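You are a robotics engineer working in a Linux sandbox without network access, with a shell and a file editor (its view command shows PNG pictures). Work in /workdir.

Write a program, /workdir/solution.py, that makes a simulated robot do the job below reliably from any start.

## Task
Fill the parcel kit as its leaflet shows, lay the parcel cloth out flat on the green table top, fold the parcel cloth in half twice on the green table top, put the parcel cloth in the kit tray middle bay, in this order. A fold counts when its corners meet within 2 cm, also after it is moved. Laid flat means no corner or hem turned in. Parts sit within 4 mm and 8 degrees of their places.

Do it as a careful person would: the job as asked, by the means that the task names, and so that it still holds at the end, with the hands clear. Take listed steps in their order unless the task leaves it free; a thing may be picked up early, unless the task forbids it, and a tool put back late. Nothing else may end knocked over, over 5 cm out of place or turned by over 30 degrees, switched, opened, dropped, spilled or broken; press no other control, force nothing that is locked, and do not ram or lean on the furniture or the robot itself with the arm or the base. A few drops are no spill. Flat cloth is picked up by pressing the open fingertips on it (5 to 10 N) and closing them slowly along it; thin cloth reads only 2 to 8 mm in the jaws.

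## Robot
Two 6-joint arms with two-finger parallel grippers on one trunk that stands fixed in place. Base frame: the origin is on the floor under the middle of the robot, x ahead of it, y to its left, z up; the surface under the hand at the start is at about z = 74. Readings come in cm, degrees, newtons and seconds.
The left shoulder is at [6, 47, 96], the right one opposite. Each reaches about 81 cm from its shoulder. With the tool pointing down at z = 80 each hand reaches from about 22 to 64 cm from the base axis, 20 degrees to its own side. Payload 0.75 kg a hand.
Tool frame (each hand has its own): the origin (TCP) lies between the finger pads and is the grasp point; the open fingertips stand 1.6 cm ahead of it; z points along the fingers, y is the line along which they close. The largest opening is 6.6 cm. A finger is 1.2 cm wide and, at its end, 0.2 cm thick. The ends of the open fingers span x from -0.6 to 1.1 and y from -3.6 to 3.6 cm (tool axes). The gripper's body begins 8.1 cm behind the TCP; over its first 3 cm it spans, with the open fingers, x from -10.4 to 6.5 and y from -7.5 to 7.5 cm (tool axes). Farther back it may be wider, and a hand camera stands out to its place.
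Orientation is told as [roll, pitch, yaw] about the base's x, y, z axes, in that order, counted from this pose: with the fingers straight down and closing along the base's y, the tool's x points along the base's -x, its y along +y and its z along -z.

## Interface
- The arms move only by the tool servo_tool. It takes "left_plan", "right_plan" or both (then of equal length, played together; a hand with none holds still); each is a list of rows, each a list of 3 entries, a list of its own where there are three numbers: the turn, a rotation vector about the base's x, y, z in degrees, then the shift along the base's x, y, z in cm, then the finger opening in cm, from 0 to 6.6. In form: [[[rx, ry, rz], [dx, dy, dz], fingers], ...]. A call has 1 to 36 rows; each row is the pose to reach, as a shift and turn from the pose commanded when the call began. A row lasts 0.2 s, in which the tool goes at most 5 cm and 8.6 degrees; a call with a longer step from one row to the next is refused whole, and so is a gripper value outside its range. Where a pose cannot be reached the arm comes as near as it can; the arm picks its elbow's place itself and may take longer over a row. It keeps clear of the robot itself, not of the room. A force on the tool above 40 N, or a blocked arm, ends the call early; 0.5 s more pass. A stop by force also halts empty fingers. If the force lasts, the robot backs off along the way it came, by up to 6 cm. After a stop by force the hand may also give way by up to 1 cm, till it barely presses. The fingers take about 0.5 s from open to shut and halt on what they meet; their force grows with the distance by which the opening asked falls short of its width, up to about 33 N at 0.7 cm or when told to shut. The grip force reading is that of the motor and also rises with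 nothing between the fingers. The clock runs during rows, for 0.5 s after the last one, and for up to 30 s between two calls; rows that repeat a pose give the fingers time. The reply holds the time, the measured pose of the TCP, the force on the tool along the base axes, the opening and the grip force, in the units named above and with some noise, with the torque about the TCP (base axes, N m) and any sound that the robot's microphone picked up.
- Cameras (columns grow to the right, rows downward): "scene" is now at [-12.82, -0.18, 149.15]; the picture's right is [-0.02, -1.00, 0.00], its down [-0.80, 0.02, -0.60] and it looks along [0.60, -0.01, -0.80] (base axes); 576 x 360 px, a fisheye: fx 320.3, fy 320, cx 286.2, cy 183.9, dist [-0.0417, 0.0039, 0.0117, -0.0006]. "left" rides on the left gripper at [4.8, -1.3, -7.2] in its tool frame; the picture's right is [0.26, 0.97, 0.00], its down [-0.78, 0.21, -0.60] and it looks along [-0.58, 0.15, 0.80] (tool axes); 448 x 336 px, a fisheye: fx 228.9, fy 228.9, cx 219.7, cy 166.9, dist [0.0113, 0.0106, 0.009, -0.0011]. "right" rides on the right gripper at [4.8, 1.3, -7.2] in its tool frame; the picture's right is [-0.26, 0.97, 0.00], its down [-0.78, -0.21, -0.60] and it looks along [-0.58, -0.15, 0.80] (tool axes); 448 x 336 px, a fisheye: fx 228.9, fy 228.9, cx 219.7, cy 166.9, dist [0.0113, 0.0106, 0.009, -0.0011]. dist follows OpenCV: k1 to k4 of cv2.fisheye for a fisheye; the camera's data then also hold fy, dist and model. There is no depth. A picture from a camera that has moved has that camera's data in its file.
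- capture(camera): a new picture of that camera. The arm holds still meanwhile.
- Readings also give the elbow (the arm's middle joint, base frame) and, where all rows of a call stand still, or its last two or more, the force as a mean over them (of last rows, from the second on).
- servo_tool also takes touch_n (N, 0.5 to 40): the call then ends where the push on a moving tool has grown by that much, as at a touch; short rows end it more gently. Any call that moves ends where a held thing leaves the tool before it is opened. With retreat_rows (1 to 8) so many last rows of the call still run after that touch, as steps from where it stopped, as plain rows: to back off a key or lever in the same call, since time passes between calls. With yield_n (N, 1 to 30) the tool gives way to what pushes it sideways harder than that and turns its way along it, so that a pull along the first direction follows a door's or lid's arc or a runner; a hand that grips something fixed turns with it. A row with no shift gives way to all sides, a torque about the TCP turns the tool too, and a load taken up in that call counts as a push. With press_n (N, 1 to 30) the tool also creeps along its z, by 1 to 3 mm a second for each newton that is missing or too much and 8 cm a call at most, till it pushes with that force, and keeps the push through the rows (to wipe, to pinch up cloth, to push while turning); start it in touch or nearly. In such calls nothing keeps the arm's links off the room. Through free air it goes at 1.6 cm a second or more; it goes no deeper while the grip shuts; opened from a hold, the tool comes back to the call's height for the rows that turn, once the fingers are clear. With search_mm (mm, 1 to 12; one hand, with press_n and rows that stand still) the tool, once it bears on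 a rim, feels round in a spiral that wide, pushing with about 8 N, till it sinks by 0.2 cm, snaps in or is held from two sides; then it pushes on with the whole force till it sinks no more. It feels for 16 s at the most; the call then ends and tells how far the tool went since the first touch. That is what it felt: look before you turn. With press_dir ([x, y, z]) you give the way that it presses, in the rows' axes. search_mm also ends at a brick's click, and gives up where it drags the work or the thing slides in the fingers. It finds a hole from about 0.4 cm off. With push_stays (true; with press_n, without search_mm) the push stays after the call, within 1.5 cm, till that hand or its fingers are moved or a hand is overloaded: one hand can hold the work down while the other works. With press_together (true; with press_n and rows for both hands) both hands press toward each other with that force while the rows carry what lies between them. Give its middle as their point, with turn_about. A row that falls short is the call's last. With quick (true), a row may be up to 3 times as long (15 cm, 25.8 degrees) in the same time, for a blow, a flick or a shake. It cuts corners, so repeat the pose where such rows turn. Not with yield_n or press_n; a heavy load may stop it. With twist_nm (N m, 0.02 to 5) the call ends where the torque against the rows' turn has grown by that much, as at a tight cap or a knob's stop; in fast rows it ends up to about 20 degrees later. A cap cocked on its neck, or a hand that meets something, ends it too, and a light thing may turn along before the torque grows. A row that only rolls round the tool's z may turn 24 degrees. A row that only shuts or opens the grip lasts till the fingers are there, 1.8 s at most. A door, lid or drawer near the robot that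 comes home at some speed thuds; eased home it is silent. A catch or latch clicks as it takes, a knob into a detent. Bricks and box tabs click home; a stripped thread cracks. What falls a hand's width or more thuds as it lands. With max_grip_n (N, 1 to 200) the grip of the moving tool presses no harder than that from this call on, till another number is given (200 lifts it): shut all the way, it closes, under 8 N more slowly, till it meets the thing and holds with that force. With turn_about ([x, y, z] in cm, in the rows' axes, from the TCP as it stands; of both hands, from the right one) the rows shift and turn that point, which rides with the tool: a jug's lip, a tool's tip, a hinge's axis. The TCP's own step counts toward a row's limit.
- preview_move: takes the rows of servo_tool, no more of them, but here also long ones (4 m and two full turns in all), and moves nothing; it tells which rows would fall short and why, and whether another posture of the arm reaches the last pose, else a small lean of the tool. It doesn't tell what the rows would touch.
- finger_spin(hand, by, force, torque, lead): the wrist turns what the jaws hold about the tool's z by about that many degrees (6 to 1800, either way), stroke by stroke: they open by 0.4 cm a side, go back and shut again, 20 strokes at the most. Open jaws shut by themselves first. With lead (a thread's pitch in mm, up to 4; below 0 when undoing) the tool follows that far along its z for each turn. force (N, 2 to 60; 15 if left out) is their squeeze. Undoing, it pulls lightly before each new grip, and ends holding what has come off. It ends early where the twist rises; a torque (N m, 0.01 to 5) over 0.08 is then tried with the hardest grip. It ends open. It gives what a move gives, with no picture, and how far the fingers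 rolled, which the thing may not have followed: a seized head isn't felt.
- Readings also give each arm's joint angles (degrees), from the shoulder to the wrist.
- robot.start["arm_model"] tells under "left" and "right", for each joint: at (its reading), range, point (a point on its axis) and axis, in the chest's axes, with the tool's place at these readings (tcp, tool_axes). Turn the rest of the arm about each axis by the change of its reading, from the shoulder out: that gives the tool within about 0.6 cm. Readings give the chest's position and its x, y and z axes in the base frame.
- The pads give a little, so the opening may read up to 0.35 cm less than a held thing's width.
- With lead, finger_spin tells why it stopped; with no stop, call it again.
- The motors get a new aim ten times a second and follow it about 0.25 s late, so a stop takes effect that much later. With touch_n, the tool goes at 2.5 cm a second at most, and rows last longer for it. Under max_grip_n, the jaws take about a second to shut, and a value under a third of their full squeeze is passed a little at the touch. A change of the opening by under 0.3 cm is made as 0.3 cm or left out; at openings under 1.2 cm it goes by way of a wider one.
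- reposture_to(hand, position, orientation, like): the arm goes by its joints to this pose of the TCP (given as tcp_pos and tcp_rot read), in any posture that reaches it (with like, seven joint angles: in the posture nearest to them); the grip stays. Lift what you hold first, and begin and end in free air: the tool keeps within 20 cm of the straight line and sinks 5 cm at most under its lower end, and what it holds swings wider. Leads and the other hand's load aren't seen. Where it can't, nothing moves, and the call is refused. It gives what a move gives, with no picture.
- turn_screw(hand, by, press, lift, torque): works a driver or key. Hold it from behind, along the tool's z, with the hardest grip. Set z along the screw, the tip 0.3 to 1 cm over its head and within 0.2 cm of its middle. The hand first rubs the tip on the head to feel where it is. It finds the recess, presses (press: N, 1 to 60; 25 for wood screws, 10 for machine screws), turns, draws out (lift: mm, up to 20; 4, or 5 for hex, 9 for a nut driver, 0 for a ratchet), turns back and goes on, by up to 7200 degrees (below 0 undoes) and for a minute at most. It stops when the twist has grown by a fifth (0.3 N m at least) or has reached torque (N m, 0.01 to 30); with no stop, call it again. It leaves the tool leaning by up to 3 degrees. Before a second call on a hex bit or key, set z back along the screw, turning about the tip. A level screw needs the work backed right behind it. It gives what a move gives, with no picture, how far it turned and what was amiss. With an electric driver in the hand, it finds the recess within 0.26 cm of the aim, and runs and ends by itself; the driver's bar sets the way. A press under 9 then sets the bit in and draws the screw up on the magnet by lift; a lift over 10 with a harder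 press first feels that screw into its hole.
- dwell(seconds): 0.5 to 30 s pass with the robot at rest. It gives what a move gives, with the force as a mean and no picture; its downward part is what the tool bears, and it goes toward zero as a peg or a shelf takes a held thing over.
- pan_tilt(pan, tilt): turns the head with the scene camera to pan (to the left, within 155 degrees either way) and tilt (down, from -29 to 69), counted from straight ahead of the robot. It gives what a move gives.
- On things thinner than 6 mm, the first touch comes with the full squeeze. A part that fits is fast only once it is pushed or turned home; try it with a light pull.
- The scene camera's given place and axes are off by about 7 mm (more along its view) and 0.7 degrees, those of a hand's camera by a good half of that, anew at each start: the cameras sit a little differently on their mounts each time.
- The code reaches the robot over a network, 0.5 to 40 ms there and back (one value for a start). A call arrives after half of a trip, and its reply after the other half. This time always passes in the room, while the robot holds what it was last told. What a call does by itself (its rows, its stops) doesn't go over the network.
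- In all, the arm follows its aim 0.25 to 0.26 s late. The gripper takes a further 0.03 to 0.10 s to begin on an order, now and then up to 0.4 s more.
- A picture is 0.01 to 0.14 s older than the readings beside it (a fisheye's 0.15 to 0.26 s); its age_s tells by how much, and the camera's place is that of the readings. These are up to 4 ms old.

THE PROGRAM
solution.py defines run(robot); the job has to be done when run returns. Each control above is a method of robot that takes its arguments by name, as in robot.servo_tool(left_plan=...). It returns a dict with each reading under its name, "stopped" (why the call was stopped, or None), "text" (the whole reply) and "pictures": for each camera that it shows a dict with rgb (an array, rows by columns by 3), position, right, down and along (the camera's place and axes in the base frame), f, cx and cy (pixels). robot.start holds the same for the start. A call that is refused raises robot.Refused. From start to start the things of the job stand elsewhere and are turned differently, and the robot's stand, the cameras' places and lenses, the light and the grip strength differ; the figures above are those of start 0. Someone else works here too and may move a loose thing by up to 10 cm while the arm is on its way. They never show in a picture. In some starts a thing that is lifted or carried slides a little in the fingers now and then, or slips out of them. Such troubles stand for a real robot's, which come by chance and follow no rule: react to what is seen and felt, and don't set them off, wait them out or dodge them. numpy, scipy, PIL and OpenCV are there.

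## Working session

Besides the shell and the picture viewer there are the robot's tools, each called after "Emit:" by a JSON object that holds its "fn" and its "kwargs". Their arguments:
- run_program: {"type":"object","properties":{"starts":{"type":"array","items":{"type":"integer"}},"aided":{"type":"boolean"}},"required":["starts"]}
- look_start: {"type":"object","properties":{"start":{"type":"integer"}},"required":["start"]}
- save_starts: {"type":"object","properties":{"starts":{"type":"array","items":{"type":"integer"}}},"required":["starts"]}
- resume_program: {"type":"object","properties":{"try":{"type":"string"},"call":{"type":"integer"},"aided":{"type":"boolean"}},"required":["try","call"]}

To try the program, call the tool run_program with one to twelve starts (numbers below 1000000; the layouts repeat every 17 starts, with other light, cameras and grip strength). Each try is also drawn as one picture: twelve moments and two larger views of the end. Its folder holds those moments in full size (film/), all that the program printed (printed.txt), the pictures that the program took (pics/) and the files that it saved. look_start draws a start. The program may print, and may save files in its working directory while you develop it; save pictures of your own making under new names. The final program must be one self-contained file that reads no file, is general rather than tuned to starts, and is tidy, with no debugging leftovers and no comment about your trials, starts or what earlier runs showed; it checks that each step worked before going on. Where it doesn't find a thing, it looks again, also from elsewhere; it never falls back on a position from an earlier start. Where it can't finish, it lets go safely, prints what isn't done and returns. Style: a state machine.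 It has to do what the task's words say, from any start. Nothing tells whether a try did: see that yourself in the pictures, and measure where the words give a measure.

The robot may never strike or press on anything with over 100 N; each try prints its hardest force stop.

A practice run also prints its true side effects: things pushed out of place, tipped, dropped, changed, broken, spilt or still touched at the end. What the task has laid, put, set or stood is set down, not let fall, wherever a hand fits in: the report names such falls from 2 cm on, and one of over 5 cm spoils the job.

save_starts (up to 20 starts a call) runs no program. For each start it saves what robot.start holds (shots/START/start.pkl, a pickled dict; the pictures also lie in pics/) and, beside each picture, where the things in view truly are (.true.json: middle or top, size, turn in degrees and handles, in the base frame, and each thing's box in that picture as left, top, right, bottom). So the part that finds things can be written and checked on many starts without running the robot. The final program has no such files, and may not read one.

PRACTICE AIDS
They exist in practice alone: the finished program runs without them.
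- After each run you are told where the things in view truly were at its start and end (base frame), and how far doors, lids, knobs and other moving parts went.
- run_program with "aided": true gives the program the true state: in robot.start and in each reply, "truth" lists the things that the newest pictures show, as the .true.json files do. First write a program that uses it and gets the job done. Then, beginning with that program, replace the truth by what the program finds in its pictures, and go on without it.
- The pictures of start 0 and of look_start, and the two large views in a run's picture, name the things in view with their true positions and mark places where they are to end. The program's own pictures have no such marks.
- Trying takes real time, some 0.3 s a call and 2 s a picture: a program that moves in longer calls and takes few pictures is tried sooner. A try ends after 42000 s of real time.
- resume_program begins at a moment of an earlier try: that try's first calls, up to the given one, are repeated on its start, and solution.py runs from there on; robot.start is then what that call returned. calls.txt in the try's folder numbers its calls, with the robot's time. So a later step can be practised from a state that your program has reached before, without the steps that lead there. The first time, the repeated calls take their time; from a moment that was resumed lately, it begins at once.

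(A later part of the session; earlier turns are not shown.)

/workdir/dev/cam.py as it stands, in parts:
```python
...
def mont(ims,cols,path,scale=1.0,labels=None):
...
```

Emit:
{"fn": "run_program", "kwargs": {"starts": [51,52,53,54,55,56,57,58,59,60,61,62], "aided": true}}

```text
start 51: the program ran to its end; ended at 1330 s after 692 calls; force stops 0; side effects: none; picture: runs/016_start51/film.png
truly, at the start (base frame, cm): black foam block middle [31.9, 47.0, 76.0], turned 25.0 degrees; pink foam block middle [37.4, 27.6, 76.0], turned -78.0 degrees; thread reel middle [31.7, 17.3, 77.1], turned -95.0 degrees; gum bottle middle [49.0, -13.1, 77.9], turned -147.0 degrees; gum bottle middle [25.4, 0.3, 77.9], turned 121.0 degrees; thread reel middle [44.3, 42.9, 77.1], turned 8.0 degrees; candle middle [20.9, 21.1, 78.2], turned -86.0 degrees; wax stick middle [23.5, 11.9, 74.8], turned -105.0 degrees; parcel seal middle [37.6, 17.2, 78.2], turned 145.0 degrees; wax stick middle [32.1, -0.3, 74.8], turned -114.0 degrees; candle middle [42.1, -8.7, 78.2], turned -118.0 degrees; parcel cloth middle [46.1, 7.1, 75.7], its own corners [[35.1, 14.5, 74.1], [46.9, 14.5, 74.1], [61.2, 4.0, 74.1], [42.1, -6.3, 74.1]], 32% lying open; green table top top [47.0, 0.0, 74.0], turned -90.0 degrees; kit tray middle bay top [34.0, -33.0, 74.4], turned -90.0 degrees; parcel kit leaflet middle [62.2, 37.2, 87.3], turned -89.0 degrees; kit tray middle [34.0, -33.0, 75.5], turned -90.0 degrees
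truly, at the end (base frame, cm): black foam block middle [33.4, -20.7, 76.4], turned 90.0 degrees; pink foam block middle [33.3, -45.7, 76.4], turned 90.0 degrees; thread reel middle [24.6, -20.8, 77.5], turned -35.0 degrees; gum bottle middle [36.4, -20.7, 78.3], turned -147.0 degrees; gum bottle middle [30.4, -20.8, 78.3], turned 61.0 degrees; thread reel middle [42.6, -20.7, 77.5], turned -79.0 degrees; candle middle [24.0, -45.7, 78.6], turned -42.0 degrees; wax stick middle [28.6, -45.6, 78.9], turned 180.0 degrees; parcel seal middle [33.3, -45.6, 78.6], turned 56.0 degrees; wax stick middle [38.1, -45.8, 78.9], turned 180.0 degrees; candle middle [42.8, -45.7, 78.6], turned -163.0 degrees; parcel cloth middle [30.6, 3.3, 74.7], its own corners [[29.2, 27.4, 74.1], [26.8, 8.8, 74.1], [32.2, -4.6, 74.1], [48.9, -6.4, 76.1]], 64% lying open; green table top top [47.0, 0.0, 74.0], turned -90.0 degrees; kit tray middle bay top [33.5, -33.2, 74.4], turned -90.0 degrees; kit tray middle [33.5, -33.2, 75.5], turned -90.0 degrees; parcel kit leaflet middle [62.2, 37.2, 87.3], turned -89.0 degrees
the cloth is not flat yet: it measures 23.2 by 25.8 cm
the cloth is not flat yet: a side is not straight
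the cloth is not flat yet: it measures 29.2 by 42.2 cm
the cloth is not flat yet: a corner is turned in
the cloth is not flat yet: a corner is turned in
the hands do not reach an end of the cloth
the cloth is not flat yet: it measures 19.2 by 15.5 cm
spread: the hands cannot carry the cloth that way
the cloth is not flat yet: it measures 14.9 by 21.9 cm
spread: a move was stopped: the arm fell short
the cloth is not flat yet: it measures 17.3 by 27.1 cm

start 52: the program ran to its end; ended at 1089 s after 576 calls; force stops 0; side effects: none; picture: runs/016_start52/film.png
truly, at the start (base frame, cm): black foam block middle [43.3, 33.8, 76.0], turned 112.0 degrees; pink foam block middle [38.5, 21.0, 76.0], turned -90.0 degrees; thread reel middle [47.9, 7.9, 77.1], turned 174.0 degrees; gum bottle middle [61.9, 2.2, 77.9], turned 175.0 degrees; gum bottle middle [26.3, -19.1, 77.9], turned 176.0 degrees; thread reel middle [35.5, 4.4, 77.1], turned -180.0 degrees; candle middle [48.0, 14.8, 78.2], turned -116.0 degrees; wax stick middle [29.7, -11.0, 74.8], turned -60.0 degrees; parcel seal middle [43.2, -13.5, 78.2], turned -95.0 degrees; wax stick middle [31.2, 2.0, 74.8], turned -93.0 degrees; candle middle [49.1, -23.9, 78.2], turned -61.0 degrees; parcel cloth middle [49.8, -8.8, 75.8], its own corners [[39.7, -5.3, 74.1], [52.9, -4.4, 74.1], [65.2, -11.8, 74.1], [43.9, -18.6, 74.1]], 29% lying open; green table top top [52.0, -10.0, 74.0], turned -90.0 degrees; kit tray middle bay top [39.0, -43.0, 74.4], turned -90.0 degrees; kit tray middle [39.0, -43.0, 75.5], turned -90.0 degrees
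truly, at the end (base frame, cm): black foam block middle [37.4, -30.3, 76.4], turned 92.0 degrees; pink foam block middle [38.6, -55.2, 76.4], turned 92.0 degrees; thread reel middle [46.4, -30.0, 77.5], turned 177.0 degrees; gum bottle middle [40.3, -30.3, 78.3], turned 73.0 degrees; gum bottle middle [34.4, -30.5, 78.3], turned 179.0 degrees; thread reel middle [28.5, -30.7, 77.5], turned 168.0 degrees; candle middle [29.3, -55.6, 78.6], turned 141.0 degrees; wax stick middle [43.3, -54.9, 78.9], turned 3.0 degrees; parcel seal middle [38.7, -55.1, 78.6], turned 118.0 degrees; wax stick middle [33.9, -55.3, 78.9], turned 3.0 degrees; candle middle [47.9, -54.7, 78.6], turned -104.0 degrees; parcel cloth middle [42.6, 8.7, 75.1], its own corners [[36.8, 14.6, 74.7], [41.0, 10.5, 74.7], [45.4, -2.2, 74.1], [24.7, 13.5, 74.4]], 36% lying open; green table top top [52.0, -10.0, 74.0], turned -90.0 degrees; kit tray middle bay top [38.0, -42.8, 74.4], turned -88.0 degrees; kit tray middle [38.0, -42.8, 75.5], turned -88.0 degrees; foam corner middle [13.6, 87.0, 75.8], turned -90.0 degrees
the cloth is not flat yet: it measures 25.4 by 17.3 cm
the cloth is not flat yet: it measures 27.4 by 40.3 cm
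the cloth is not flat yet: it measures 27.0 by 40.9 cm
the cloth is not flat yet: a corner is turned in
the cloth is not flat yet: a side is not straight
the cloth is not flat yet: a corner is turned in
the cloth is not flat yet: it measures 16.7 by 17.8 cm
Not done: the cloth is not laid flat; its first fold is not made; its second fold is not made; it is not in the middle bay

start 53: the program ran to its end; ended at 1022 s after 545 calls; force stops 0; side effects: none; picture: runs/016_start53/film.png
truly, at the start (base frame, cm): black foam block middle [32.3, 42.0, 76.0], turned 111.0 degrees; pink foam block middle [33.7, 26.3, 76.0], turned -101.0 degrees; thread reel middle [33.6, 12.0, 77.1], turned -100.0 degrees; gum bottle middle [25.6, -10.5, 77.9], turned -49.0 degrees; gum bottle middle [32.4, 3.3, 77.9], turned -4.0 degrees; thread reel middle [40.3, 15.9, 77.1], turned -24.0 degrees; candle middle [33.8, 18.0, 78.2], turned -54.0 degrees; wax stick middle [21.4, 7.4, 74.8], turned -69.0 degrees; parcel seal middle [32.8, -9.0, 78.2], turned -156.0 degrees; wax stick middle [27.4, 7.0, 74.8], turned -98.0 degrees; candle middle [40.1, -18.1, 78.2], turned -63.0 degrees; parcel cloth middle [47.6, -1.3, 75.6], its own corners [[36.9, 3.0, 74.1], [51.6, 6.9, 74.1], [60.7, -6.3, 74.1], [43.6, -14.5, 74.3]], 31% lying open; green table top top [47.0, -5.0, 74.0], turned -90.0 degrees; kit tray middle bay top [34.0, -38.0, 74.4], turned -90.0 degrees; kit tray middle [34.0, -38.0, 75.5], turned -90.0 degrees; parcel kit leaflet middle [61.5, 32.9, 87.3], turned -91.0 degrees
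truly, at the end (base frame, cm): black foam block middle [33.7, -25.7, 76.4], turned -90.0 degrees; pink foam block middle [33.6, -50.7, 76.4], turned 90.0 degrees; thread reel middle [42.8, -25.7, 77.5], turned -101.0 degrees; gum bottle middle [36.7, -25.8, 78.3], turned -78.0 degrees; gum bottle middle [30.6, -25.7, 78.3], turned -33.0 degrees; thread reel middle [24.8, -25.8, 77.5], turned -70.0 degrees; candle middle [24.3, -50.7, 78.6], turned 141.0 degrees; wax stick middle [38.4, -50.7, 78.9], turned -90.0 degrees; parcel seal middle [33.6, -50.7, 78.6], turned 144.0 degrees; wax stick middle [28.8, -50.7, 78.9], turned -180.0 degrees; candle middle [43.1, -50.7, 78.6], turned -108.0 degrees; parcel cloth middle [37.9, -1.6, 75.9], its own corners [[34.8, -4.0, 75.4], [37.5, -5.6, 76.1], [43.1, -5.8, 74.9], [38.9, -0.7, 74.1]], 14% lying open; green table top top [47.0, -5.0, 74.0], turned -90.0 degrees; kit tray middle bay top [33.7, -38.1, 74.4], turned -90.0 degrees; kit tray middle [33.7, -38.1, 75.5], turned -90.0 degrees
seat: the black foam block is not where it was
the cloth is not flat yet: it measures 21.3 by 23.3 cm
the cloth is not flat yet: it measures 26.8 by 25.7 cm
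the cloth is not flat yet: it measures 27.0 by 26.3 cm
the cloth is not flat yet: it measures 35.0 by 29.3 cm
the cloth is not flat yet: it measures 34.7 by 28.5 cm
spread: a move was stopped: the arm fell short
the cloth is not flat yet: it measures 14.8 by 27.1 cm
the cloth is not flat yet: it measures 17.2 by 11.4 cm
Not done: the cloth is not laid flat; its first fold is not made; its second fold is not made; it is not in the middle bay

start 54: the program ran to its end; ended at 558 s after 308 calls; force stops 0; side effects: none; picture: runs/016_start54/film.png
truly, at the start (base frame, cm): black foam block middle [38.5, 30.0, 76.0], turned -82.0 degrees; pink foam block middle [33.2, 17.3, 76.0], turned -87.0 degrees; thread reel middle [36.3, 5.9, 77.1], turned 78.0 degrees; gum bottle middle [35.8, -22.2, 77.9], turned -14.0 degrees; gum bottle middle [25.3, -24.5, 77.9], turned 9.0 degrees; thread reel middle [50.0, 10.5, 77.1], turned -76.0 degrees; candle middle [24.9, 7.0, 78.2], turned -88.0 degrees; wax stick middle [20.5, -5.8, 74.8], turned -104.0 degrees; parcel seal middle [35.0, -13.2, 78.2], turned -97.0 degrees; wax stick middle [29.3, -1.7, 74.8], turned -125.0 degrees; candle middle [34.7, -28.9, 78.2], turned -58.0 degrees; parcel cloth middle [48.1, -9.7, 75.9], its own corners [[36.3, -4.2, 74.1], [50.5, -5.1, 74.1], [65.4, -6.2, 74.1], [46.7, -25.4, 74.1]], 35% lying open; green table top top [47.0, -15.0, 74.0], turned -90.0 degrees; kit tray middle bay top [34.0, -48.0, 74.4], turned -90.0 degrees; kit tray middle [34.0, -48.0, 75.5], turned -90.0 degrees; parcel kit leaflet middle [63.7, 20.5, 87.3], turned -90.0 degrees
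truly, at the end (base frame, cm): black foam block middle [29.5, -67.5, 78.2], turned 28.0 degrees; pink foam block middle [31.1, 13.0, 76.0], turned -96.0 degrees; thread reel middle [38.9, 7.6, 75.7], turned 87.0 degrees; gum bottle middle [35.8, -22.2, 77.9], turned -14.0 degrees; gum bottle middle [25.3, -24.5, 77.9], turned 9.0 degrees; thread reel middle [50.1, 10.5, 77.1], turned -76.0 degrees; candle middle [22.1, 9.6, 75.0], turned 81.0 degrees; wax stick middle [19.9, -5.7, 74.8], turned -31.0 degrees; parcel seal middle [35.0, -13.2, 78.2], turned -97.0 degrees; candle middle [34.7, -28.9, 78.2], turned -58.0 degrees; parcel cloth middle [33.8, -1.7, 77.2], its own corners [[31.3, 7.4, 74.1], [32.8, -6.8, 74.1], [41.9, -7.2, 74.1], [31.0, -7.0, 74.1]], 15% lying open; green table top top [47.0, -15.0, 74.0], turned -90.0 degrees; kit tray middle bay top [33.6, -47.5, 74.4], turned -89.0 degrees; kit tray middle [33.6, -47.5, 75.5], turned -89.0 degrees; folded orange t-shirt middle [30.1, 84.2, 77.5], turned -89.0 degrees; folded orange t-shirt middle [29.7, 83.8, 75.4], turned -91.0 degrees
seat: the black foam block does not go in
set down: no free spot for the black foam block
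set down: no free spot for the black foam block
set down: no free spot for the black foam block
set down: no free spot for the black foam block
set down: no free spot for the black foam block
set down: no free spot for the black foam block
set down: no free spot for the black foam block
Not done: the black foam block is not in its place; the pink foam block is not in its place; the thread reel is not in its place; the thread reel is not in its place; the gum bottle is not in its place; the gum bottle is not in its place; the candle is not in its place; the candle is not in its place; the wax stick is not in its place; the wax stick is not in its place; the parcel seal is not in its place; the cloth is not laid flat; its first fold is not made; its second fold is not made; it is not in the middle bay
kit skipped
the cloth is not flat yet: it measures 28.7 by 22.2 cm
the cloth is not flat yet: it measures 29.5 by 38.5 cm
the cloth is not flat yet: it measures 33.5 by 38.6 cm
the cloth is not flat yet: it measures 33.5 by 38.5 cm
the cloth is not flat yet: it measures 33.5 by 38.9 cm
the cloth is not flat yet: it measures 28.9 by 38.8 cm
the cloth is not flat yet: it measures 26.8 by 10.7 cm
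fetch: no hand reaches the cloth
Not done: the cloth is not laid flat; its first fold is not made; its second fold is not made; it is not in the middle bay

start 55: the program ran to its end; ended at 902 s after 483 calls; force stops 0; side effects: none; picture: runs/016_start55/film.png
truly, at the start (base frame, cm): black foam block middle [34.6, 28.5, 76.0], turned -29.0 degrees; pink foam block middle [44.1, 10.7, 76.0], turned 91.0 degrees; thread reel middle [36.7, -10.2, 77.1], turned -113.0 degrees; gum bottle middle [24.9, -26.0, 77.9], turned -90.0 degrees; gum bottle middle [37.6, -17.0, 77.9], turned 96.0 degrees; thread reel middle [46.1, -0.2, 77.1], turned 143.0 degrees; candle middle [31.5, 3.2, 78.2], turned -71.0 degrees; wax stick middle [28.0, -5.2, 74.8], turned -84.0 degrees; parcel seal middle [44.0, -33.3, 78.2], turned 18.0 degrees; wax stick middle [30.2, -17.0, 74.8], turned -86.0 degrees; candle middle [36.1, -27.7, 78.2], turned -84.0 degrees; parcel cloth middle [53.4, -18.7, 75.8], its own corners [[43.5, -16.7, 74.1], [53.2, -10.1, 74.1], [69.5, -18.0, 74.1], [50.0, -32.6, 74.2]], 32% lying open; green table top top [52.0, -20.0, 74.0], turned -90.0 degrees; kit tray middle bay top [39.0, -53.0, 74.4], turned -90.0 degrees; kit tray middle [39.0, -53.0, 75.5], turned -90.0 degrees; parcel kit leaflet middle [68.7, 14.4, 87.3], turned -92.0 degrees
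truly, at the end (base frame, cm): black foam block middle [38.5, -40.3, 76.4], turned 91.0 degrees; pink foam block middle [38.9, -65.2, 76.4], turned -89.0 degrees; thread reel middle [47.5, -40.2, 77.5], turned -157.0 degrees; gum bottle middle [41.6, -40.2, 78.3], turned -148.0 degrees; gum bottle middle [35.6, -40.4, 78.3], turned 55.0 degrees; thread reel middle [29.4, -40.5, 77.5], turned 129.0 degrees; candle middle [29.6, -65.4, 78.6], turned -170.0 degrees; wax stick middle [34.2, -65.3, 78.9], turned 0.0 degrees; parcel seal middle [38.9, -65.1, 78.6], turned -41.0 degrees; wax stick middle [43.6, -65.1, 78.9], turned 92.0 degrees; candle middle [48.2, -65.0, 78.6], turned -148.0 degrees; parcel cloth middle [32.8, -1.2, 75.3], its own corners [[43.4, 0.5, 74.2], [26.4, -6.3, 74.1], [26.2, 2.1, 74.9], [26.3, -2.3, 75.1]], 22% lying open; green table top top [52.0, -20.0, 74.0], turned -90.0 degrees; kit tray middle bay top [38.7, -52.8, 74.4], turned -89.0 degrees; kit tray middle [38.7, -52.8, 75.5], turned -89.0 degrees; foam corner middle [13.6, 77.0, 75.8], turned -90.0 degrees
the cloth is not flat yet: it measures 24.9 by 20.7 cm
the cloth is not flat yet: it measures 24.9 by 28.2 cm
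the cloth is not flat yet: it measures 25.2 by 44.9 cm
spread: no free way for the right arm
the cloth is not flat yet: it measures 24.5 by 45.4 cm
the cloth is not flat yet: it measures 28.8 by 32.3 cm
the cloth is not flat yet: it measures 36.9 by 28.7 cm
Not done: the cloth is not laid flat; its first fold is not made; its second fold is not made; it is not in the middle bay

start 56: the program ran to its end; ended at 1137 s after 615 calls; force stops 0; side effects: none; picture: runs/016_start56/film.png
truly, at the start (base frame, cm): black foam block middle [33.0, 23.9, 76.0], turned -80.0 degrees; pink foam block middle [32.8, 12.7, 76.0], turned -84.0 degrees; thread reel middle [30.7, 2.5, 77.1], turned 83.0 degrees; gum bottle middle [22.6, -16.5, 77.9], turned -58.0 degrees; gum bottle middle [24.3, -25.6, 77.9], turned 27.0 degrees; thread reel middle [37.9, 34.9, 77.1], turned 47.0 degrees; candle middle [27.1, -5.0, 78.2], turned -80.0 degrees; wax stick middle [20.2, -2.3, 74.8], turned -81.0 degrees; parcel seal middle [38.4, -29.4, 78.2], turned 10.0 degrees; wax stick middle [32.7, -18.0, 74.8], turned -103.0 degrees; candle middle [28.3, -17.1, 78.2], turned -99.0 degrees; parcel cloth middle [46.9, -6.4, 76.0], its own corners [[37.2, -3.4, 74.1], [48.6, 1.3, 75.8], [61.5, -9.3, 74.1], [43.2, -18.3, 74.1]], 27% lying open; green table top top [47.0, -15.0, 74.0], turned -90.0 degrees; kit tray middle bay top [34.0, -48.0, 74.4], turned -90.0 degrees; kit tray middle [34.0, -48.0, 75.5], turned -90.0 degrees; parcel kit leaflet middle [59.1, 18.5, 87.3], turned -94.0 degrees
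truly, at the end (base frame, cm): black foam block middle [33.5, -36.6, 76.4], turned 87.0 degrees; pink foam block middle [31.7, -61.4, 76.4], turned 86.0 degrees; thread reel middle [42.5, -37.2, 77.5], turned 31.0 degrees; gum bottle middle [30.4, -36.4, 78.3], turned -91.0 degrees; gum bottle middle [36.4, -36.8, 78.3], turned -6.0 degrees; thread reel middle [24.5, -36.1, 77.5], turned -53.0 degrees; candle middle [22.3, -60.8, 78.6], turned -174.0 degrees; wax stick middle [27.1, -61.1, 78.9], turned -2.0 degrees; parcel seal middle [31.6, -61.4, 78.6], turned -143.0 degrees; wax stick middle [36.5, -61.8, 78.9], turned 176.0 degrees; candle middle [41.1, -62.1, 78.6], turned -177.0 degrees; parcel cloth middle [38.7, 7.2, 74.9], its own corners [[33.3, -5.9, 74.1], [34.1, 12.0, 74.2], [39.8, 18.7, 74.2], [35.2, -0.7, 74.1]], 40% lying open; green table top top [47.0, -15.0, 74.0], turned -90.0 degrees; kit tray middle bay top [32.6, -49.0, 74.4], turned -94.0 degrees; kit tray middle [32.6, -49.0, 75.5], turned -94.0 degrees; folded orange t-shirt middle [30.1, 84.2, 77.5], turned -89.0 degrees
seat: the pink foam block does not go in
the cloth is not flat yet: it measures 25.8 by 18.1 cm
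the cloth is not flat yet: it measures 24.5 by 35.9 cm
the cloth is not flat yet: it measures 30.6 by 31.0 cm
the cloth is not flat yet: it measures 30.2 by 29.2 cm
the cloth is not flat yet: it measures 28.2 by 33.5 cm
the cloth is not flat yet: it measures 27.9 by 30.0 cm
the cloth is not flat yet: it measures 22.1 by 18.1 cm
Not done: the cloth is not laid flat; its first fold is not made; its second fold is not made; it is not in the middle bay

start 57: the program ran to its end; ended at 997 s after 517 calls; force stops 0; side effects: none; picture: runs/016_start57/film.png
truly, at the start (base frame, cm): black foam block middle [35.0, 28.9, 76.0], turned -90.0 degrees; pink foam block middle [36.2, 20.6, 76.0], turned -90.0 degrees; thread reel middle [30.2, 9.5, 77.1], turned 5.0 degrees; gum bottle middle [37.3, -2.6, 77.9], turned -96.0 degrees; gum bottle middle [34.2, -12.4, 77.9], turned -114.0 degrees; thread reel middle [43.5, 13.3, 77.1], turned 149.0 degrees; candle middle [40.0, 5.7, 78.2], turned -70.0 degrees; wax stick middle [26.4, -4.1, 74.8], turned -55.0 degrees; parcel seal middle [25.0, -13.8, 78.2], turned -7.0 degrees; wax stick middle [32.9, -0.4, 74.8], turned -92.0 degrees; candle middle [41.2, -16.3, 78.2], turned -77.0 degrees; parcel cloth middle [49.4, -9.0, 75.7], its own corners [[41.0, -3.5, 74.1], [54.0, -3.9, 74.2], [65.0, -10.4, 74.1], [43.3, -20.0, 74.1]], 30% lying open; green table top top [52.0, -10.0, 74.0], turned -90.0 degrees; kit tray middle bay top [39.0, -43.0, 74.4], turned -90.0 degrees; kit tray middle [39.0, -43.0, 75.5], turned -90.0 degrees
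truly, at the end (base frame, cm): black foam block middle [38.4, -30.9, 76.4], turned 89.0 degrees; pink foam block middle [37.9, -55.8, 76.4], turned 89.0 degrees; thread reel middle [47.4, -31.0, 77.5], turned -23.0 degrees; gum bottle middle [35.4, -30.8, 78.3], turned -126.0 degrees; gum bottle middle [41.4, -31.0, 78.3], turned -160.0 degrees; thread reel middle [29.4, -30.7, 77.5], turned 88.0 degrees; candle middle [28.4, -55.7, 78.6], turned -116.0 degrees; wax stick middle [42.5, -56.0, 78.9], turned 90.0 degrees; parcel seal middle [37.8, -55.9, 78.6], turned -83.0 degrees; wax stick middle [33.1, -55.7, 78.9], turned 179.0 degrees; candle middle [47.3, -55.9, 78.6], turned -137.0 degrees; parcel cloth middle [34.6, 3.0, 75.8], its own corners [[34.2, 14.1, 74.1], [34.5, 13.0, 74.3], [29.8, -6.6, 74.1], [40.4, -5.9, 74.1]], 21% lying open; green table top top [52.0, -10.0, 74.0], turned -90.0 degrees; kit tray middle bay top [38.2, -43.3, 74.4], turned -91.0 degrees; kit tray middle [38.2, -43.3, 75.5], turned -91.0 degrees; foam corner middle [13.6, 87.0, 75.8], turned -90.0 degrees
take: the fingers shut to 0.0 cm, not on the thread reel
the cloth is not flat yet: it measures 26.2 by 19.0 cm
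the cloth is not flat yet: it measures 27.2 by 32.7 cm
the cloth is not flat yet: it measures 32.0 by 29.5 cm
spread: a move was stopped: the arm fell short
the cloth is not flat yet: it measures 18.3 by 28.7 cm
the cloth is not flat yet: it measures 27.1 by 26.5 cm
the cloth is not flat yet: it measures 26.9 by 34.9 cm
the cloth is not flat yet: it measures 15.3 by 21.3 cm
Not done: the cloth is not laid flat; its first fold is not made; its second fold is not made; it is not in the middle bay

start 58: the program ran to its end; ended at 1161 s after 588 calls; force stops 0; side effects: none; picture: runs/016_start58/film.png
truly, at the start (base frame, cm): black foam block middle [29.1, 43.4, 76.0], turned -23.0 degrees; pink foam block middle [34.2, 25.1, 76.0], turned -90.0 degrees; thread reel middle [40.8, 12.4, 77.1], turned 98.0 degrees; gum bottle middle [24.6, -5.7, 77.9], turned -103.0 degrees; gum bottle middle [32.5, 9.8, 77.9], turned 120.0 degrees; thread reel middle [59.7, 11.6, 77.1], turned 127.0 degrees; candle middle [33.5, 19.4, 78.2], turned -105.0 degrees; wax stick middle [33.8, -7.0, 74.8], turned -110.0 degrees; parcel seal middle [28.1, -11.7, 78.2], turned -44.0 degrees; wax stick middle [26.3, 6.8, 74.8], turned -66.0 degrees; candle middle [37.6, -15.5, 78.2], turned -77.0 degrees; parcel cloth middle [48.6, -4.1, 75.6], its own corners [[37.7, 1.0, 74.1], [50.1, 1.9, 74.4], [61.8, -9.3, 74.1], [43.9, -18.6, 74.1]], 32% lying open; kit tray middle bay top [34.0, -38.0, 74.4], turned -90.0 degrees; kit tray middle [34.0, -38.0, 75.5], turned -90.0 degrees
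truly, at the end (base frame, cm): black foam block middle [33.4, -25.8, 76.4], turned 89.0 degrees; pink foam block middle [33.1, -50.7, 76.4], turned 89.0 degrees; thread reel middle [42.3, -25.7, 77.5], turned 34.0 degrees; gum bottle middle [36.3, -25.8, 78.3], turned -103.0 degrees; gum bottle middle [30.3, -25.8, 78.3], turned 74.0 degrees; thread reel middle [24.5, -25.6, 77.5], turned -41.0 degrees; candle middle [23.8, -50.6, 78.6], turned 176.0 degrees; wax stick middle [37.8, -50.7, 78.9], turned 180.0 degrees; parcel seal middle [33.0, -50.6, 78.6], turned -119.0 degrees; wax stick middle [28.5, -50.6, 78.9], turned -180.0 degrees; candle middle [42.5, -50.7, 78.6], turned -122.0 degrees; parcel cloth middle [43.6, 4.9, 74.9], its own corners [[35.1, -9.4, 74.9], [42.8, -11.3, 74.1], [39.7, 11.9, 74.1], [47.1, 16.2, 74.2]], 36% lying open; green table top top [47.0, -5.0, 74.0], turned -90.0 degrees; kit tray middle bay top [33.4, -38.2, 74.4], turned -91.0 degrees; kit tray middle [33.4, -38.2, 75.5], turned -91.0 degrees
calibrate: the right camera's sightings do not agree
the cloth is not flat yet: it measures 27.1 by 20.8 cm
the cloth is not flat yet: it measures 28.8 by 30.2 cm
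the cloth is not flat yet: it measures 37.4 by 29.2 cm
the cloth is not flat yet: it measures 25.3 by 37.4 cm
the cloth is not flat yet: it measures 29.4 by 38.4 cm
the cloth is not flat yet: it measures 28.5 by 37.6 cm
the cloth is not flat yet: it measures 16.0 by 28.9 cm
Not done: the cloth is not laid flat; its first fold is not made; its second fold is not made; it is not in the middle bay

start 59: the program ran to its end; ended at 968 s after 531 calls; force stops 1, the hardest at 40 N; side effects: none; picture: runs/016_start59/film.png
truly, at the start (base frame, cm): black foam block middle [35.0, 38.0, 76.0], turned 32.0 degrees; pink foam block middle [38.5, 21.0, 76.0], turned -90.0 degrees; thread reel middle [27.2, 12.9, 77.1], turned 141.0 degrees; gum bottle middle [38.2, -13.3, 77.9], turned 168.0 degrees; gum bottle middle [37.3, -5.2, 77.9], turned 167.0 degrees; thread reel middle [35.9, 1.5, 77.1], turned 98.0 degrees; candle middle [45.5, 5.7, 78.2], turned -79.0 degrees; wax stick middle [30.3, -12.7, 74.8], turned -109.0 degrees; parcel seal middle [55.1, -20.5, 78.2], turned -175.0 degrees; wax stick middle [29.9, 2.7, 74.8], turned -86.0 degrees; candle middle [40.1, -20.9, 78.2], turned -104.0 degrees; parcel cloth middle [52.0, -4.3, 75.8], its own corners [[41.2, 0.7, 74.1], [51.9, 5.8, 74.3], [65.0, -7.2, 74.1], [47.4, -17.0, 74.1]], 34% lying open; green table top top [52.0, -10.0, 74.0], turned -90.0 degrees; kit tray middle bay top [39.0, -43.0, 74.4], turned -90.0 degrees; kit tray middle [39.0, -43.0, 75.5], turned -90.0 degrees
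truly, at the end (base frame, cm): black foam block middle [38.4, -30.7, 76.4], turned 90.0 degrees; pink foam block middle [38.3, -55.7, 76.4], turned 90.0 degrees; thread reel middle [47.5, -30.8, 77.5], turned 96.0 degrees; gum bottle middle [35.4, -30.6, 78.3], turned 137.0 degrees; gum bottle middle [41.3, -30.7, 78.3], turned 136.0 degrees; thread reel middle [29.5, -30.6, 77.5], turned 67.0 degrees; candle middle [28.8, -55.7, 78.6], turned 175.0 degrees; wax stick middle [43.0, -55.6, 78.9], turned 180.0 degrees; parcel seal middle [38.3, -55.7, 78.6], turned 138.0 degrees; wax stick middle [33.5, -55.7, 78.9], turned -178.0 degrees; candle middle [47.7, -55.7, 78.6], turned -150.0 degrees; parcel cloth middle [32.0, -4.9, 75.6], its own corners [[24.3, 2.2, 74.5], [38.1, -9.1, 74.1], [36.9, -8.0, 77.4], [33.6, -8.9, 76.4]], 19% lying open; green table top top [52.0, -10.0, 74.0], turned -90.0 degrees; kit tray middle bay top [38.4, -43.1, 74.4], turned -90.0 degrees; kit tray middle [38.4, -43.1, 75.5], turned -90.0 degrees; foam corner middle [13.6, 87.0, 75.8], turned -90.0 degrees
the cloth is not flat yet: it measures 25.8 by 22.5 cm
spread: a move was stopped: stopped in row 2 (left hand): the force on the tool passed its limit at 40 N (the readings are from after the stop); the commanded pose is now the measured one
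the cloth is not flat yet: it measures 29.1 by 51.7 cm
the cloth is not flat yet: a side is not straight
the cloth is not flat yet: it measures 29.4 by 49.7 cm
the cloth is not flat yet: a corner is turned in
the cloth is not flat yet: it measures 30.3 by 50.1 cm
the cloth is not flat yet: it measures 12.9 by 18.1 cm
Not done: the cloth is not laid flat; its first fold is not made; its second fold is not made; it is not in the middle bay

start 60: the program ran to its end; ended at 1017 s after 543 calls; force stops 0; side effects: none; picture: runs/016_start60/film.png
truly, at the start (base frame, cm): black foam block middle [39.8, 39.0, 76.0], turned -128.0 degrees; pink foam block middle [40.4, 19.7, 76.0], turned -96.0 degrees; thread reel middle [48.9, 9.9, 77.1], turned 78.0 degrees; gum bottle middle [37.4, -6.2, 77.9], turned 77.0 degrees; gum bottle middle [50.2, -22.4, 77.9], turned 64.0 degrees; thread reel middle [41.6, 9.4, 77.1], turned 179.0 degrees; candle middle [25.7, 10.6, 78.2], turned -56.0 degrees; wax stick middle [25.2, -4.3, 74.8], turned -90.0 degrees; parcel seal middle [40.7, -17.0, 78.2], turned -89.0 degrees; wax stick middle [32.6, 2.6, 74.8], turned -96.0 degrees; candle middle [41.1, -24.7, 78.2], turned -102.0 degrees; parcel cloth middle [48.9, -4.5, 75.9], its own corners [[39.8, -1.4, 74.1], [52.1, 0.6, 74.1], [63.4, -6.4, 74.1], [46.3, -16.3, 74.1]], 28% lying open; green table top top [52.0, -10.0, 74.0], turned -90.0 degrees; kit tray middle bay top [39.0, -43.0, 74.4], turned -90.0 degrees; kit tray middle [39.0, -43.0, 75.5], turned -90.0 degrees; parcel kit leaflet middle [66.9, 23.3, 87.3], turned -86.0 degrees
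truly, at the end (base frame, cm): black foam block middle [38.8, -30.7, 76.4], turned -91.0 degrees; pink foam block middle [38.4, -55.6, 76.4], turned 89.0 degrees; thread reel middle [47.8, -30.9, 77.5], turned 48.0 degrees; gum bottle middle [41.7, -30.7, 78.3], turned 45.0 degrees; gum bottle middle [35.7, -30.7, 78.3], turned 33.0 degrees; thread reel middle [29.8, -30.6, 77.5], turned -166.0 degrees; candle middle [29.0, -55.4, 78.6], turned -146.0 degrees; wax stick middle [43.0, -55.6, 78.9], turned 179.0 degrees; parcel seal middle [38.3, -55.6, 78.6], turned -150.0 degrees; wax stick middle [33.6, -55.5, 78.9], turned 179.0 degrees; candle middle [47.8, -55.7, 78.6], turned -146.0 degrees; parcel cloth middle [33.7, 4.9, 75.9], its own corners [[37.4, 9.3, 74.1], [26.0, 5.6, 75.2], [26.7, -4.9, 74.1], [27.3, 5.3, 74.2]], 20% lying open; green table top top [52.0, -10.0, 74.0], turned -90.0 degrees; kit tray middle bay top [38.6, -43.2, 74.4], turned -91.0 degrees; kit tray middle [38.6, -43.2, 75.5], turned -91.0 degrees; foam corner middle [13.6, 87.0, 75.8], turned -90.0 degrees
the cloth is not flat yet: it measures 25.7 by 18.1 cm
the cloth is not flat yet: it measures 21.0 by 48.6 cm
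the cloth is not flat yet: it measures 28.6 by 39.0 cm
the cloth is not flat yet: it measures 29.6 by 40.4 cm
spread: a pinch caught no cloth
the cloth is not flat yet: it measures 29.0 by 39.3 cm
the cloth is not flat yet: it measures 35.7 by 27.7 cm
the cloth is not flat yet: it measures 18.5 by 14.6 cm
Not done: the cloth is not laid flat; its first fold is not made; its second fold is not made; it is not in the middle bay

start 61: the program ran to its end; ended at 414 s after 203 calls; force stops 0; side effects: none; picture: runs/016_start61/film.png
truly, at the start (base frame, cm): black foam block middle [36.9, 42.2, 76.0], turned -90.0 degrees; pink foam block middle [40.4, 28.0, 76.0], turned -75.0 degrees; thread reel middle [33.0, 11.0, 77.1], turned -89.0 degrees; gum bottle middle [22.5, -8.9, 77.9], turned -84.0 degrees; gum bottle middle [34.9, -7.2, 77.9], turned -25.0 degrees; thread reel middle [39.2, 11.1, 77.1], turned -3.0 degrees; candle middle [28.4, 18.7, 78.2], turned -121.0 degrees; wax stick middle [20.1, 1.2, 74.8], turned -77.0 degrees; parcel seal middle [37.1, -13.6, 78.2], turned -10.0 degrees; wax stick middle [26.3, 2.9, 74.8], turned -93.0 degrees; candle middle [30.5, -17.2, 78.2], turned -72.0 degrees; parcel cloth middle [46.1, -1.8, 75.7], its own corners [[36.4, 4.2, 74.1], [49.3, 4.1, 74.1], [62.0, -5.9, 74.1], [39.8, -15.1, 74.1]], 34% lying open; green table top top [47.0, -5.0, 74.0], turned -90.0 degrees; kit tray middle bay top [34.0, -38.0, 74.4], turned -90.0 degrees; kit tray middle [34.0, -38.0, 75.5], turned -90.0 degrees; parcel kit leaflet middle [64.6, 28.2, 87.3], turned -89.0 degrees
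truly, at the end (base frame, cm): black foam block middle [28.0, -62.6, 77.4], turned 44.0 degrees; pink foam block middle [40.4, 28.0, 76.0], turned -75.0 degrees; thread reel middle [32.6, 15.9, 77.1], turned 163.0 degrees; gum bottle middle [22.5, -8.9, 77.9], turned -84.0 degrees; gum bottle middle [34.9, -7.2, 77.9], turned -25.0 degrees; thread reel middle [39.1, 11.3, 77.1], turned -4.0 degrees; candle middle [28.4, 18.7, 78.2], turned -121.0 degrees; wax stick middle [20.1, 1.2, 74.8], turned -77.0 degrees; parcel seal middle [37.1, -13.6, 78.2], turned -10.0 degrees; wax stick middle [27.0, 10.6, 74.9], turned 139.0 degrees; candle middle [30.5, -17.2, 78.2], turned -72.0 degrees; parcel cloth middle [41.0, 1.2, 75.2], its own corners [[24.9, 6.7, 74.1], [43.8, 8.0, 74.1], [61.7, -1.7, 74.1], [39.6, -15.7, 74.1]], 42% lying open; green table top top [47.0, -5.0, 74.0], turned -90.0 degrees; kit tray middle bay top [33.7, -37.6, 74.4], turned -89.0 degrees; kit tray middle [33.7, -37.6, 75.5], turned -89.0 degrees
seat: the black foam block does not go in
set down: no free spot for the black foam block
set down: no free spot for the black foam block
set down: no free spot for the black foam block
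set down: no free spot for the black foam block
set down: no free spot for the black foam block
set down: no free spot for the black foam block
set down: no free spot for the black foam block
Not done: the black foam block is not in its place; the pink foam block is not in its place; the thread reel is not in its place; the thread reel is not in its place; the gum bottle is not in its place; the gum bottle is not in its place; the candle is not in its place; the candle is not in its place; the wax stick is not in its place; the wax stick is not in its place; the parcel seal is not in its place; the cloth is not laid flat; its first fold is not made; its second fold is not made; it is not in the middle bay
kit skipped
the cloth is not flat yet: it measures 24.2 by 31.0 cm
the cloth is not flat yet: it measures 23.4 by 35.9 cm
the cloth is not flat yet: it measures 23.3 by 37.2 cm
the cloth is not flat yet: it measures 23.1 by 36.8 cm
the cloth is not flat yet: it measures 22.5 by 40.0 cm
the cloth is not flat yet: it measures 23.9 by 35.7 cm
Not done: the cloth is not laid flat; its first fold is not made; its second fold is not made; it is not in the middle bay

start 62: the program ran to its end; ended at 979 s after 523 calls; force stops 0; side effects: none; picture: runs/016_start62/film.png
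truly, at the start (base frame, cm): black foam block middle [33.5, 30.0, 76.0], turned -90.0 degrees; pink foam block middle [36.2, 21.1, 76.0], turned 98.0 degrees; thread reel middle [32.5, 5.2, 77.1], turned -93.0 degrees; gum bottle middle [29.4, -13.0, 77.9], turned -72.0 degrees; gum bottle middle [45.1, 9.7, 77.9], turned -1.0 degrees; thread reel middle [24.0, 37.1, 77.1], turned -99.0 degrees; candle middle [27.5, 9.8, 78.2], turned -103.0 degrees; wax stick middle [21.8, 3.1, 74.8], turned -106.0 degrees; parcel seal middle [41.6, -20.5, 78.2], turned -51.0 degrees; wax stick middle [27.5, -4.1, 74.8], turned -104.0 degrees; candle middle [37.5, -10.3, 78.2], turned -121.0 degrees; parcel cloth middle [46.1, -7.1, 75.7], its own corners [[36.6, -1.2, 74.1], [50.0, -3.1, 74.1], [62.5, -6.7, 74.1], [42.9, -20.1, 74.1]], 31% lying open; green table top top [47.0, -10.0, 74.0], turned -90.0 degrees; kit tray middle bay top [34.0, -43.0, 74.4], turned -90.0 degrees; kit tray middle [34.0, -43.0, 75.5], turned -90.0 degrees
truly, at the end (base frame, cm): black foam block middle [33.9, -30.4, 76.4], turned 90.0 degrees; pink foam block middle [33.5, -55.4, 76.4], turned -91.0 degrees; thread reel middle [42.8, -30.5, 77.5], turned -139.0 degrees; gum bottle middle [36.8, -30.5, 78.3], turned -145.0 degrees; gum bottle middle [30.8, -30.4, 78.3], turned -63.0 degrees; thread reel middle [24.8, -30.4, 77.5], turned -129.0 degrees; candle middle [24.2, -55.3, 78.6], turned -135.0 degrees; wax stick middle [28.8, -55.3, 78.9], turned 180.0 degrees; parcel seal middle [33.5, -55.3, 78.6], turned -113.0 degrees; wax stick middle [38.2, -55.4, 78.9], turned -178.0 degrees; candle middle [43.0, -55.5, 78.6], turned 178.0 degrees; parcel cloth middle [33.1, -4.8, 75.4],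 its own corners [[38.5, -8.0, 74.1], [26.5, 1.6, 74.1], [33.1, -4.4, 74.6], [38.5, -7.3, 76.2]], 21% lying open; green table top top [47.0, -10.0, 74.0], turned -90.0 degrees; kit tray middle bay top [33.7, -43.0, 74.4], turned -91.0 degrees; kit tray middle [33.7, -43.0, 75.5], turned -91.0 degrees; folded orange t-shirt middle [30.1, 89.2, 77.5], turned -89.0 degrees
take: the fingers shut to 0.0 cm, not on the wax stick
the cloth is not flat yet: it measures 26.3 by 18.8 cm
spread: a move was stopped: the arm fell short
the cloth is not flat yet: it measures 16.4 by 30.1 cm
the cloth is not flat yet: it measures 17.5 by 37.4 cm
the cloth is not flat yet: it measures 20.9 by 47.3 cm
the cloth is not flat yet: a side is not straight
the cloth is not flat yet: it measures 26.6 by 41.0 cm
the cloth is not flat yet: it measures 17.9 by 16.2 cm
Not done: the cloth is not laid flat; its first fold is not made; its second fold is not made; it is not in the middle bay
```

```bash
cd /workdir && cat > dev/tops.py <<'E'
# usage: tops.py run starts scale [max]  -> rows of top views
import sys,glob; sys.path.insert(0,'/workdir/dev')
from cam import *
run,starts,scale=sys.argv[1],eval(sys.argv[2]),float(sys.argv[3]); n=int(sys.argv[4]) if len(sys.argv)>4 else 6
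ims=[];names=[]
for s in starts:
    fs=sorted(glob.glob(f'/workdir/runs/{run}_start{s}/dbg/*_top.jpg'))[:n]
    for k in range(n):
        ims.append(np.array(Image.open(fs[k]).convert('RGB')) if k<len(fs) else np.zeros((390,390,3),np.uint8)); names.append('%d %s'%(s,fs[k].split('/')[-1][:4]) if k<len(fs) else '')
mont(ims,n,'/workdir/pics/a.png',scale,names)
E
python3 dev/tops.py 016 "[51,52,53,55]" 0.8 6
```

```text
(no output)
```

View /workdir/pics/a.png

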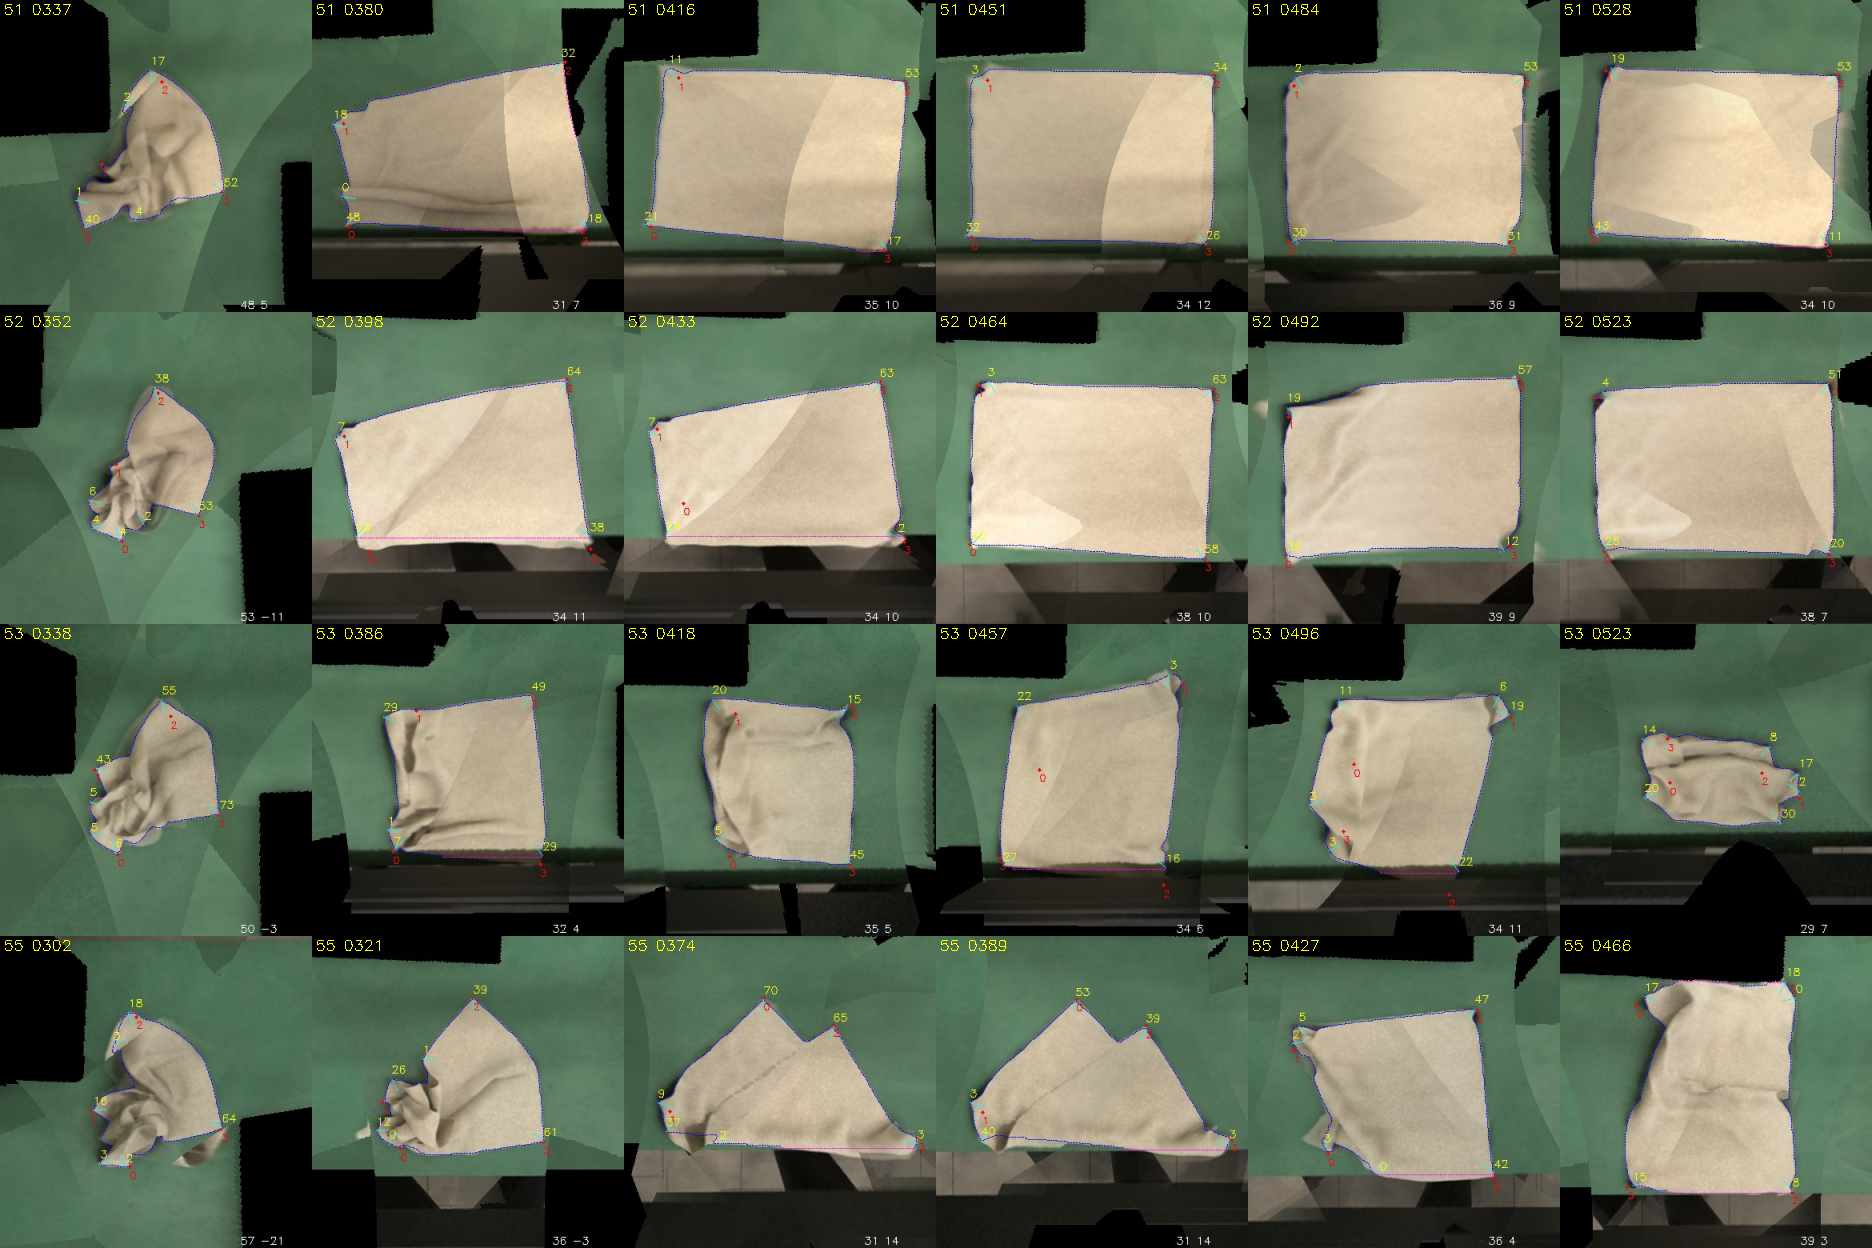

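```bash
cd /workdir && python3 dev/tops.py 016 "[56,57,58,59,60,62]" 0.72 6
```

```text
(no output)
```

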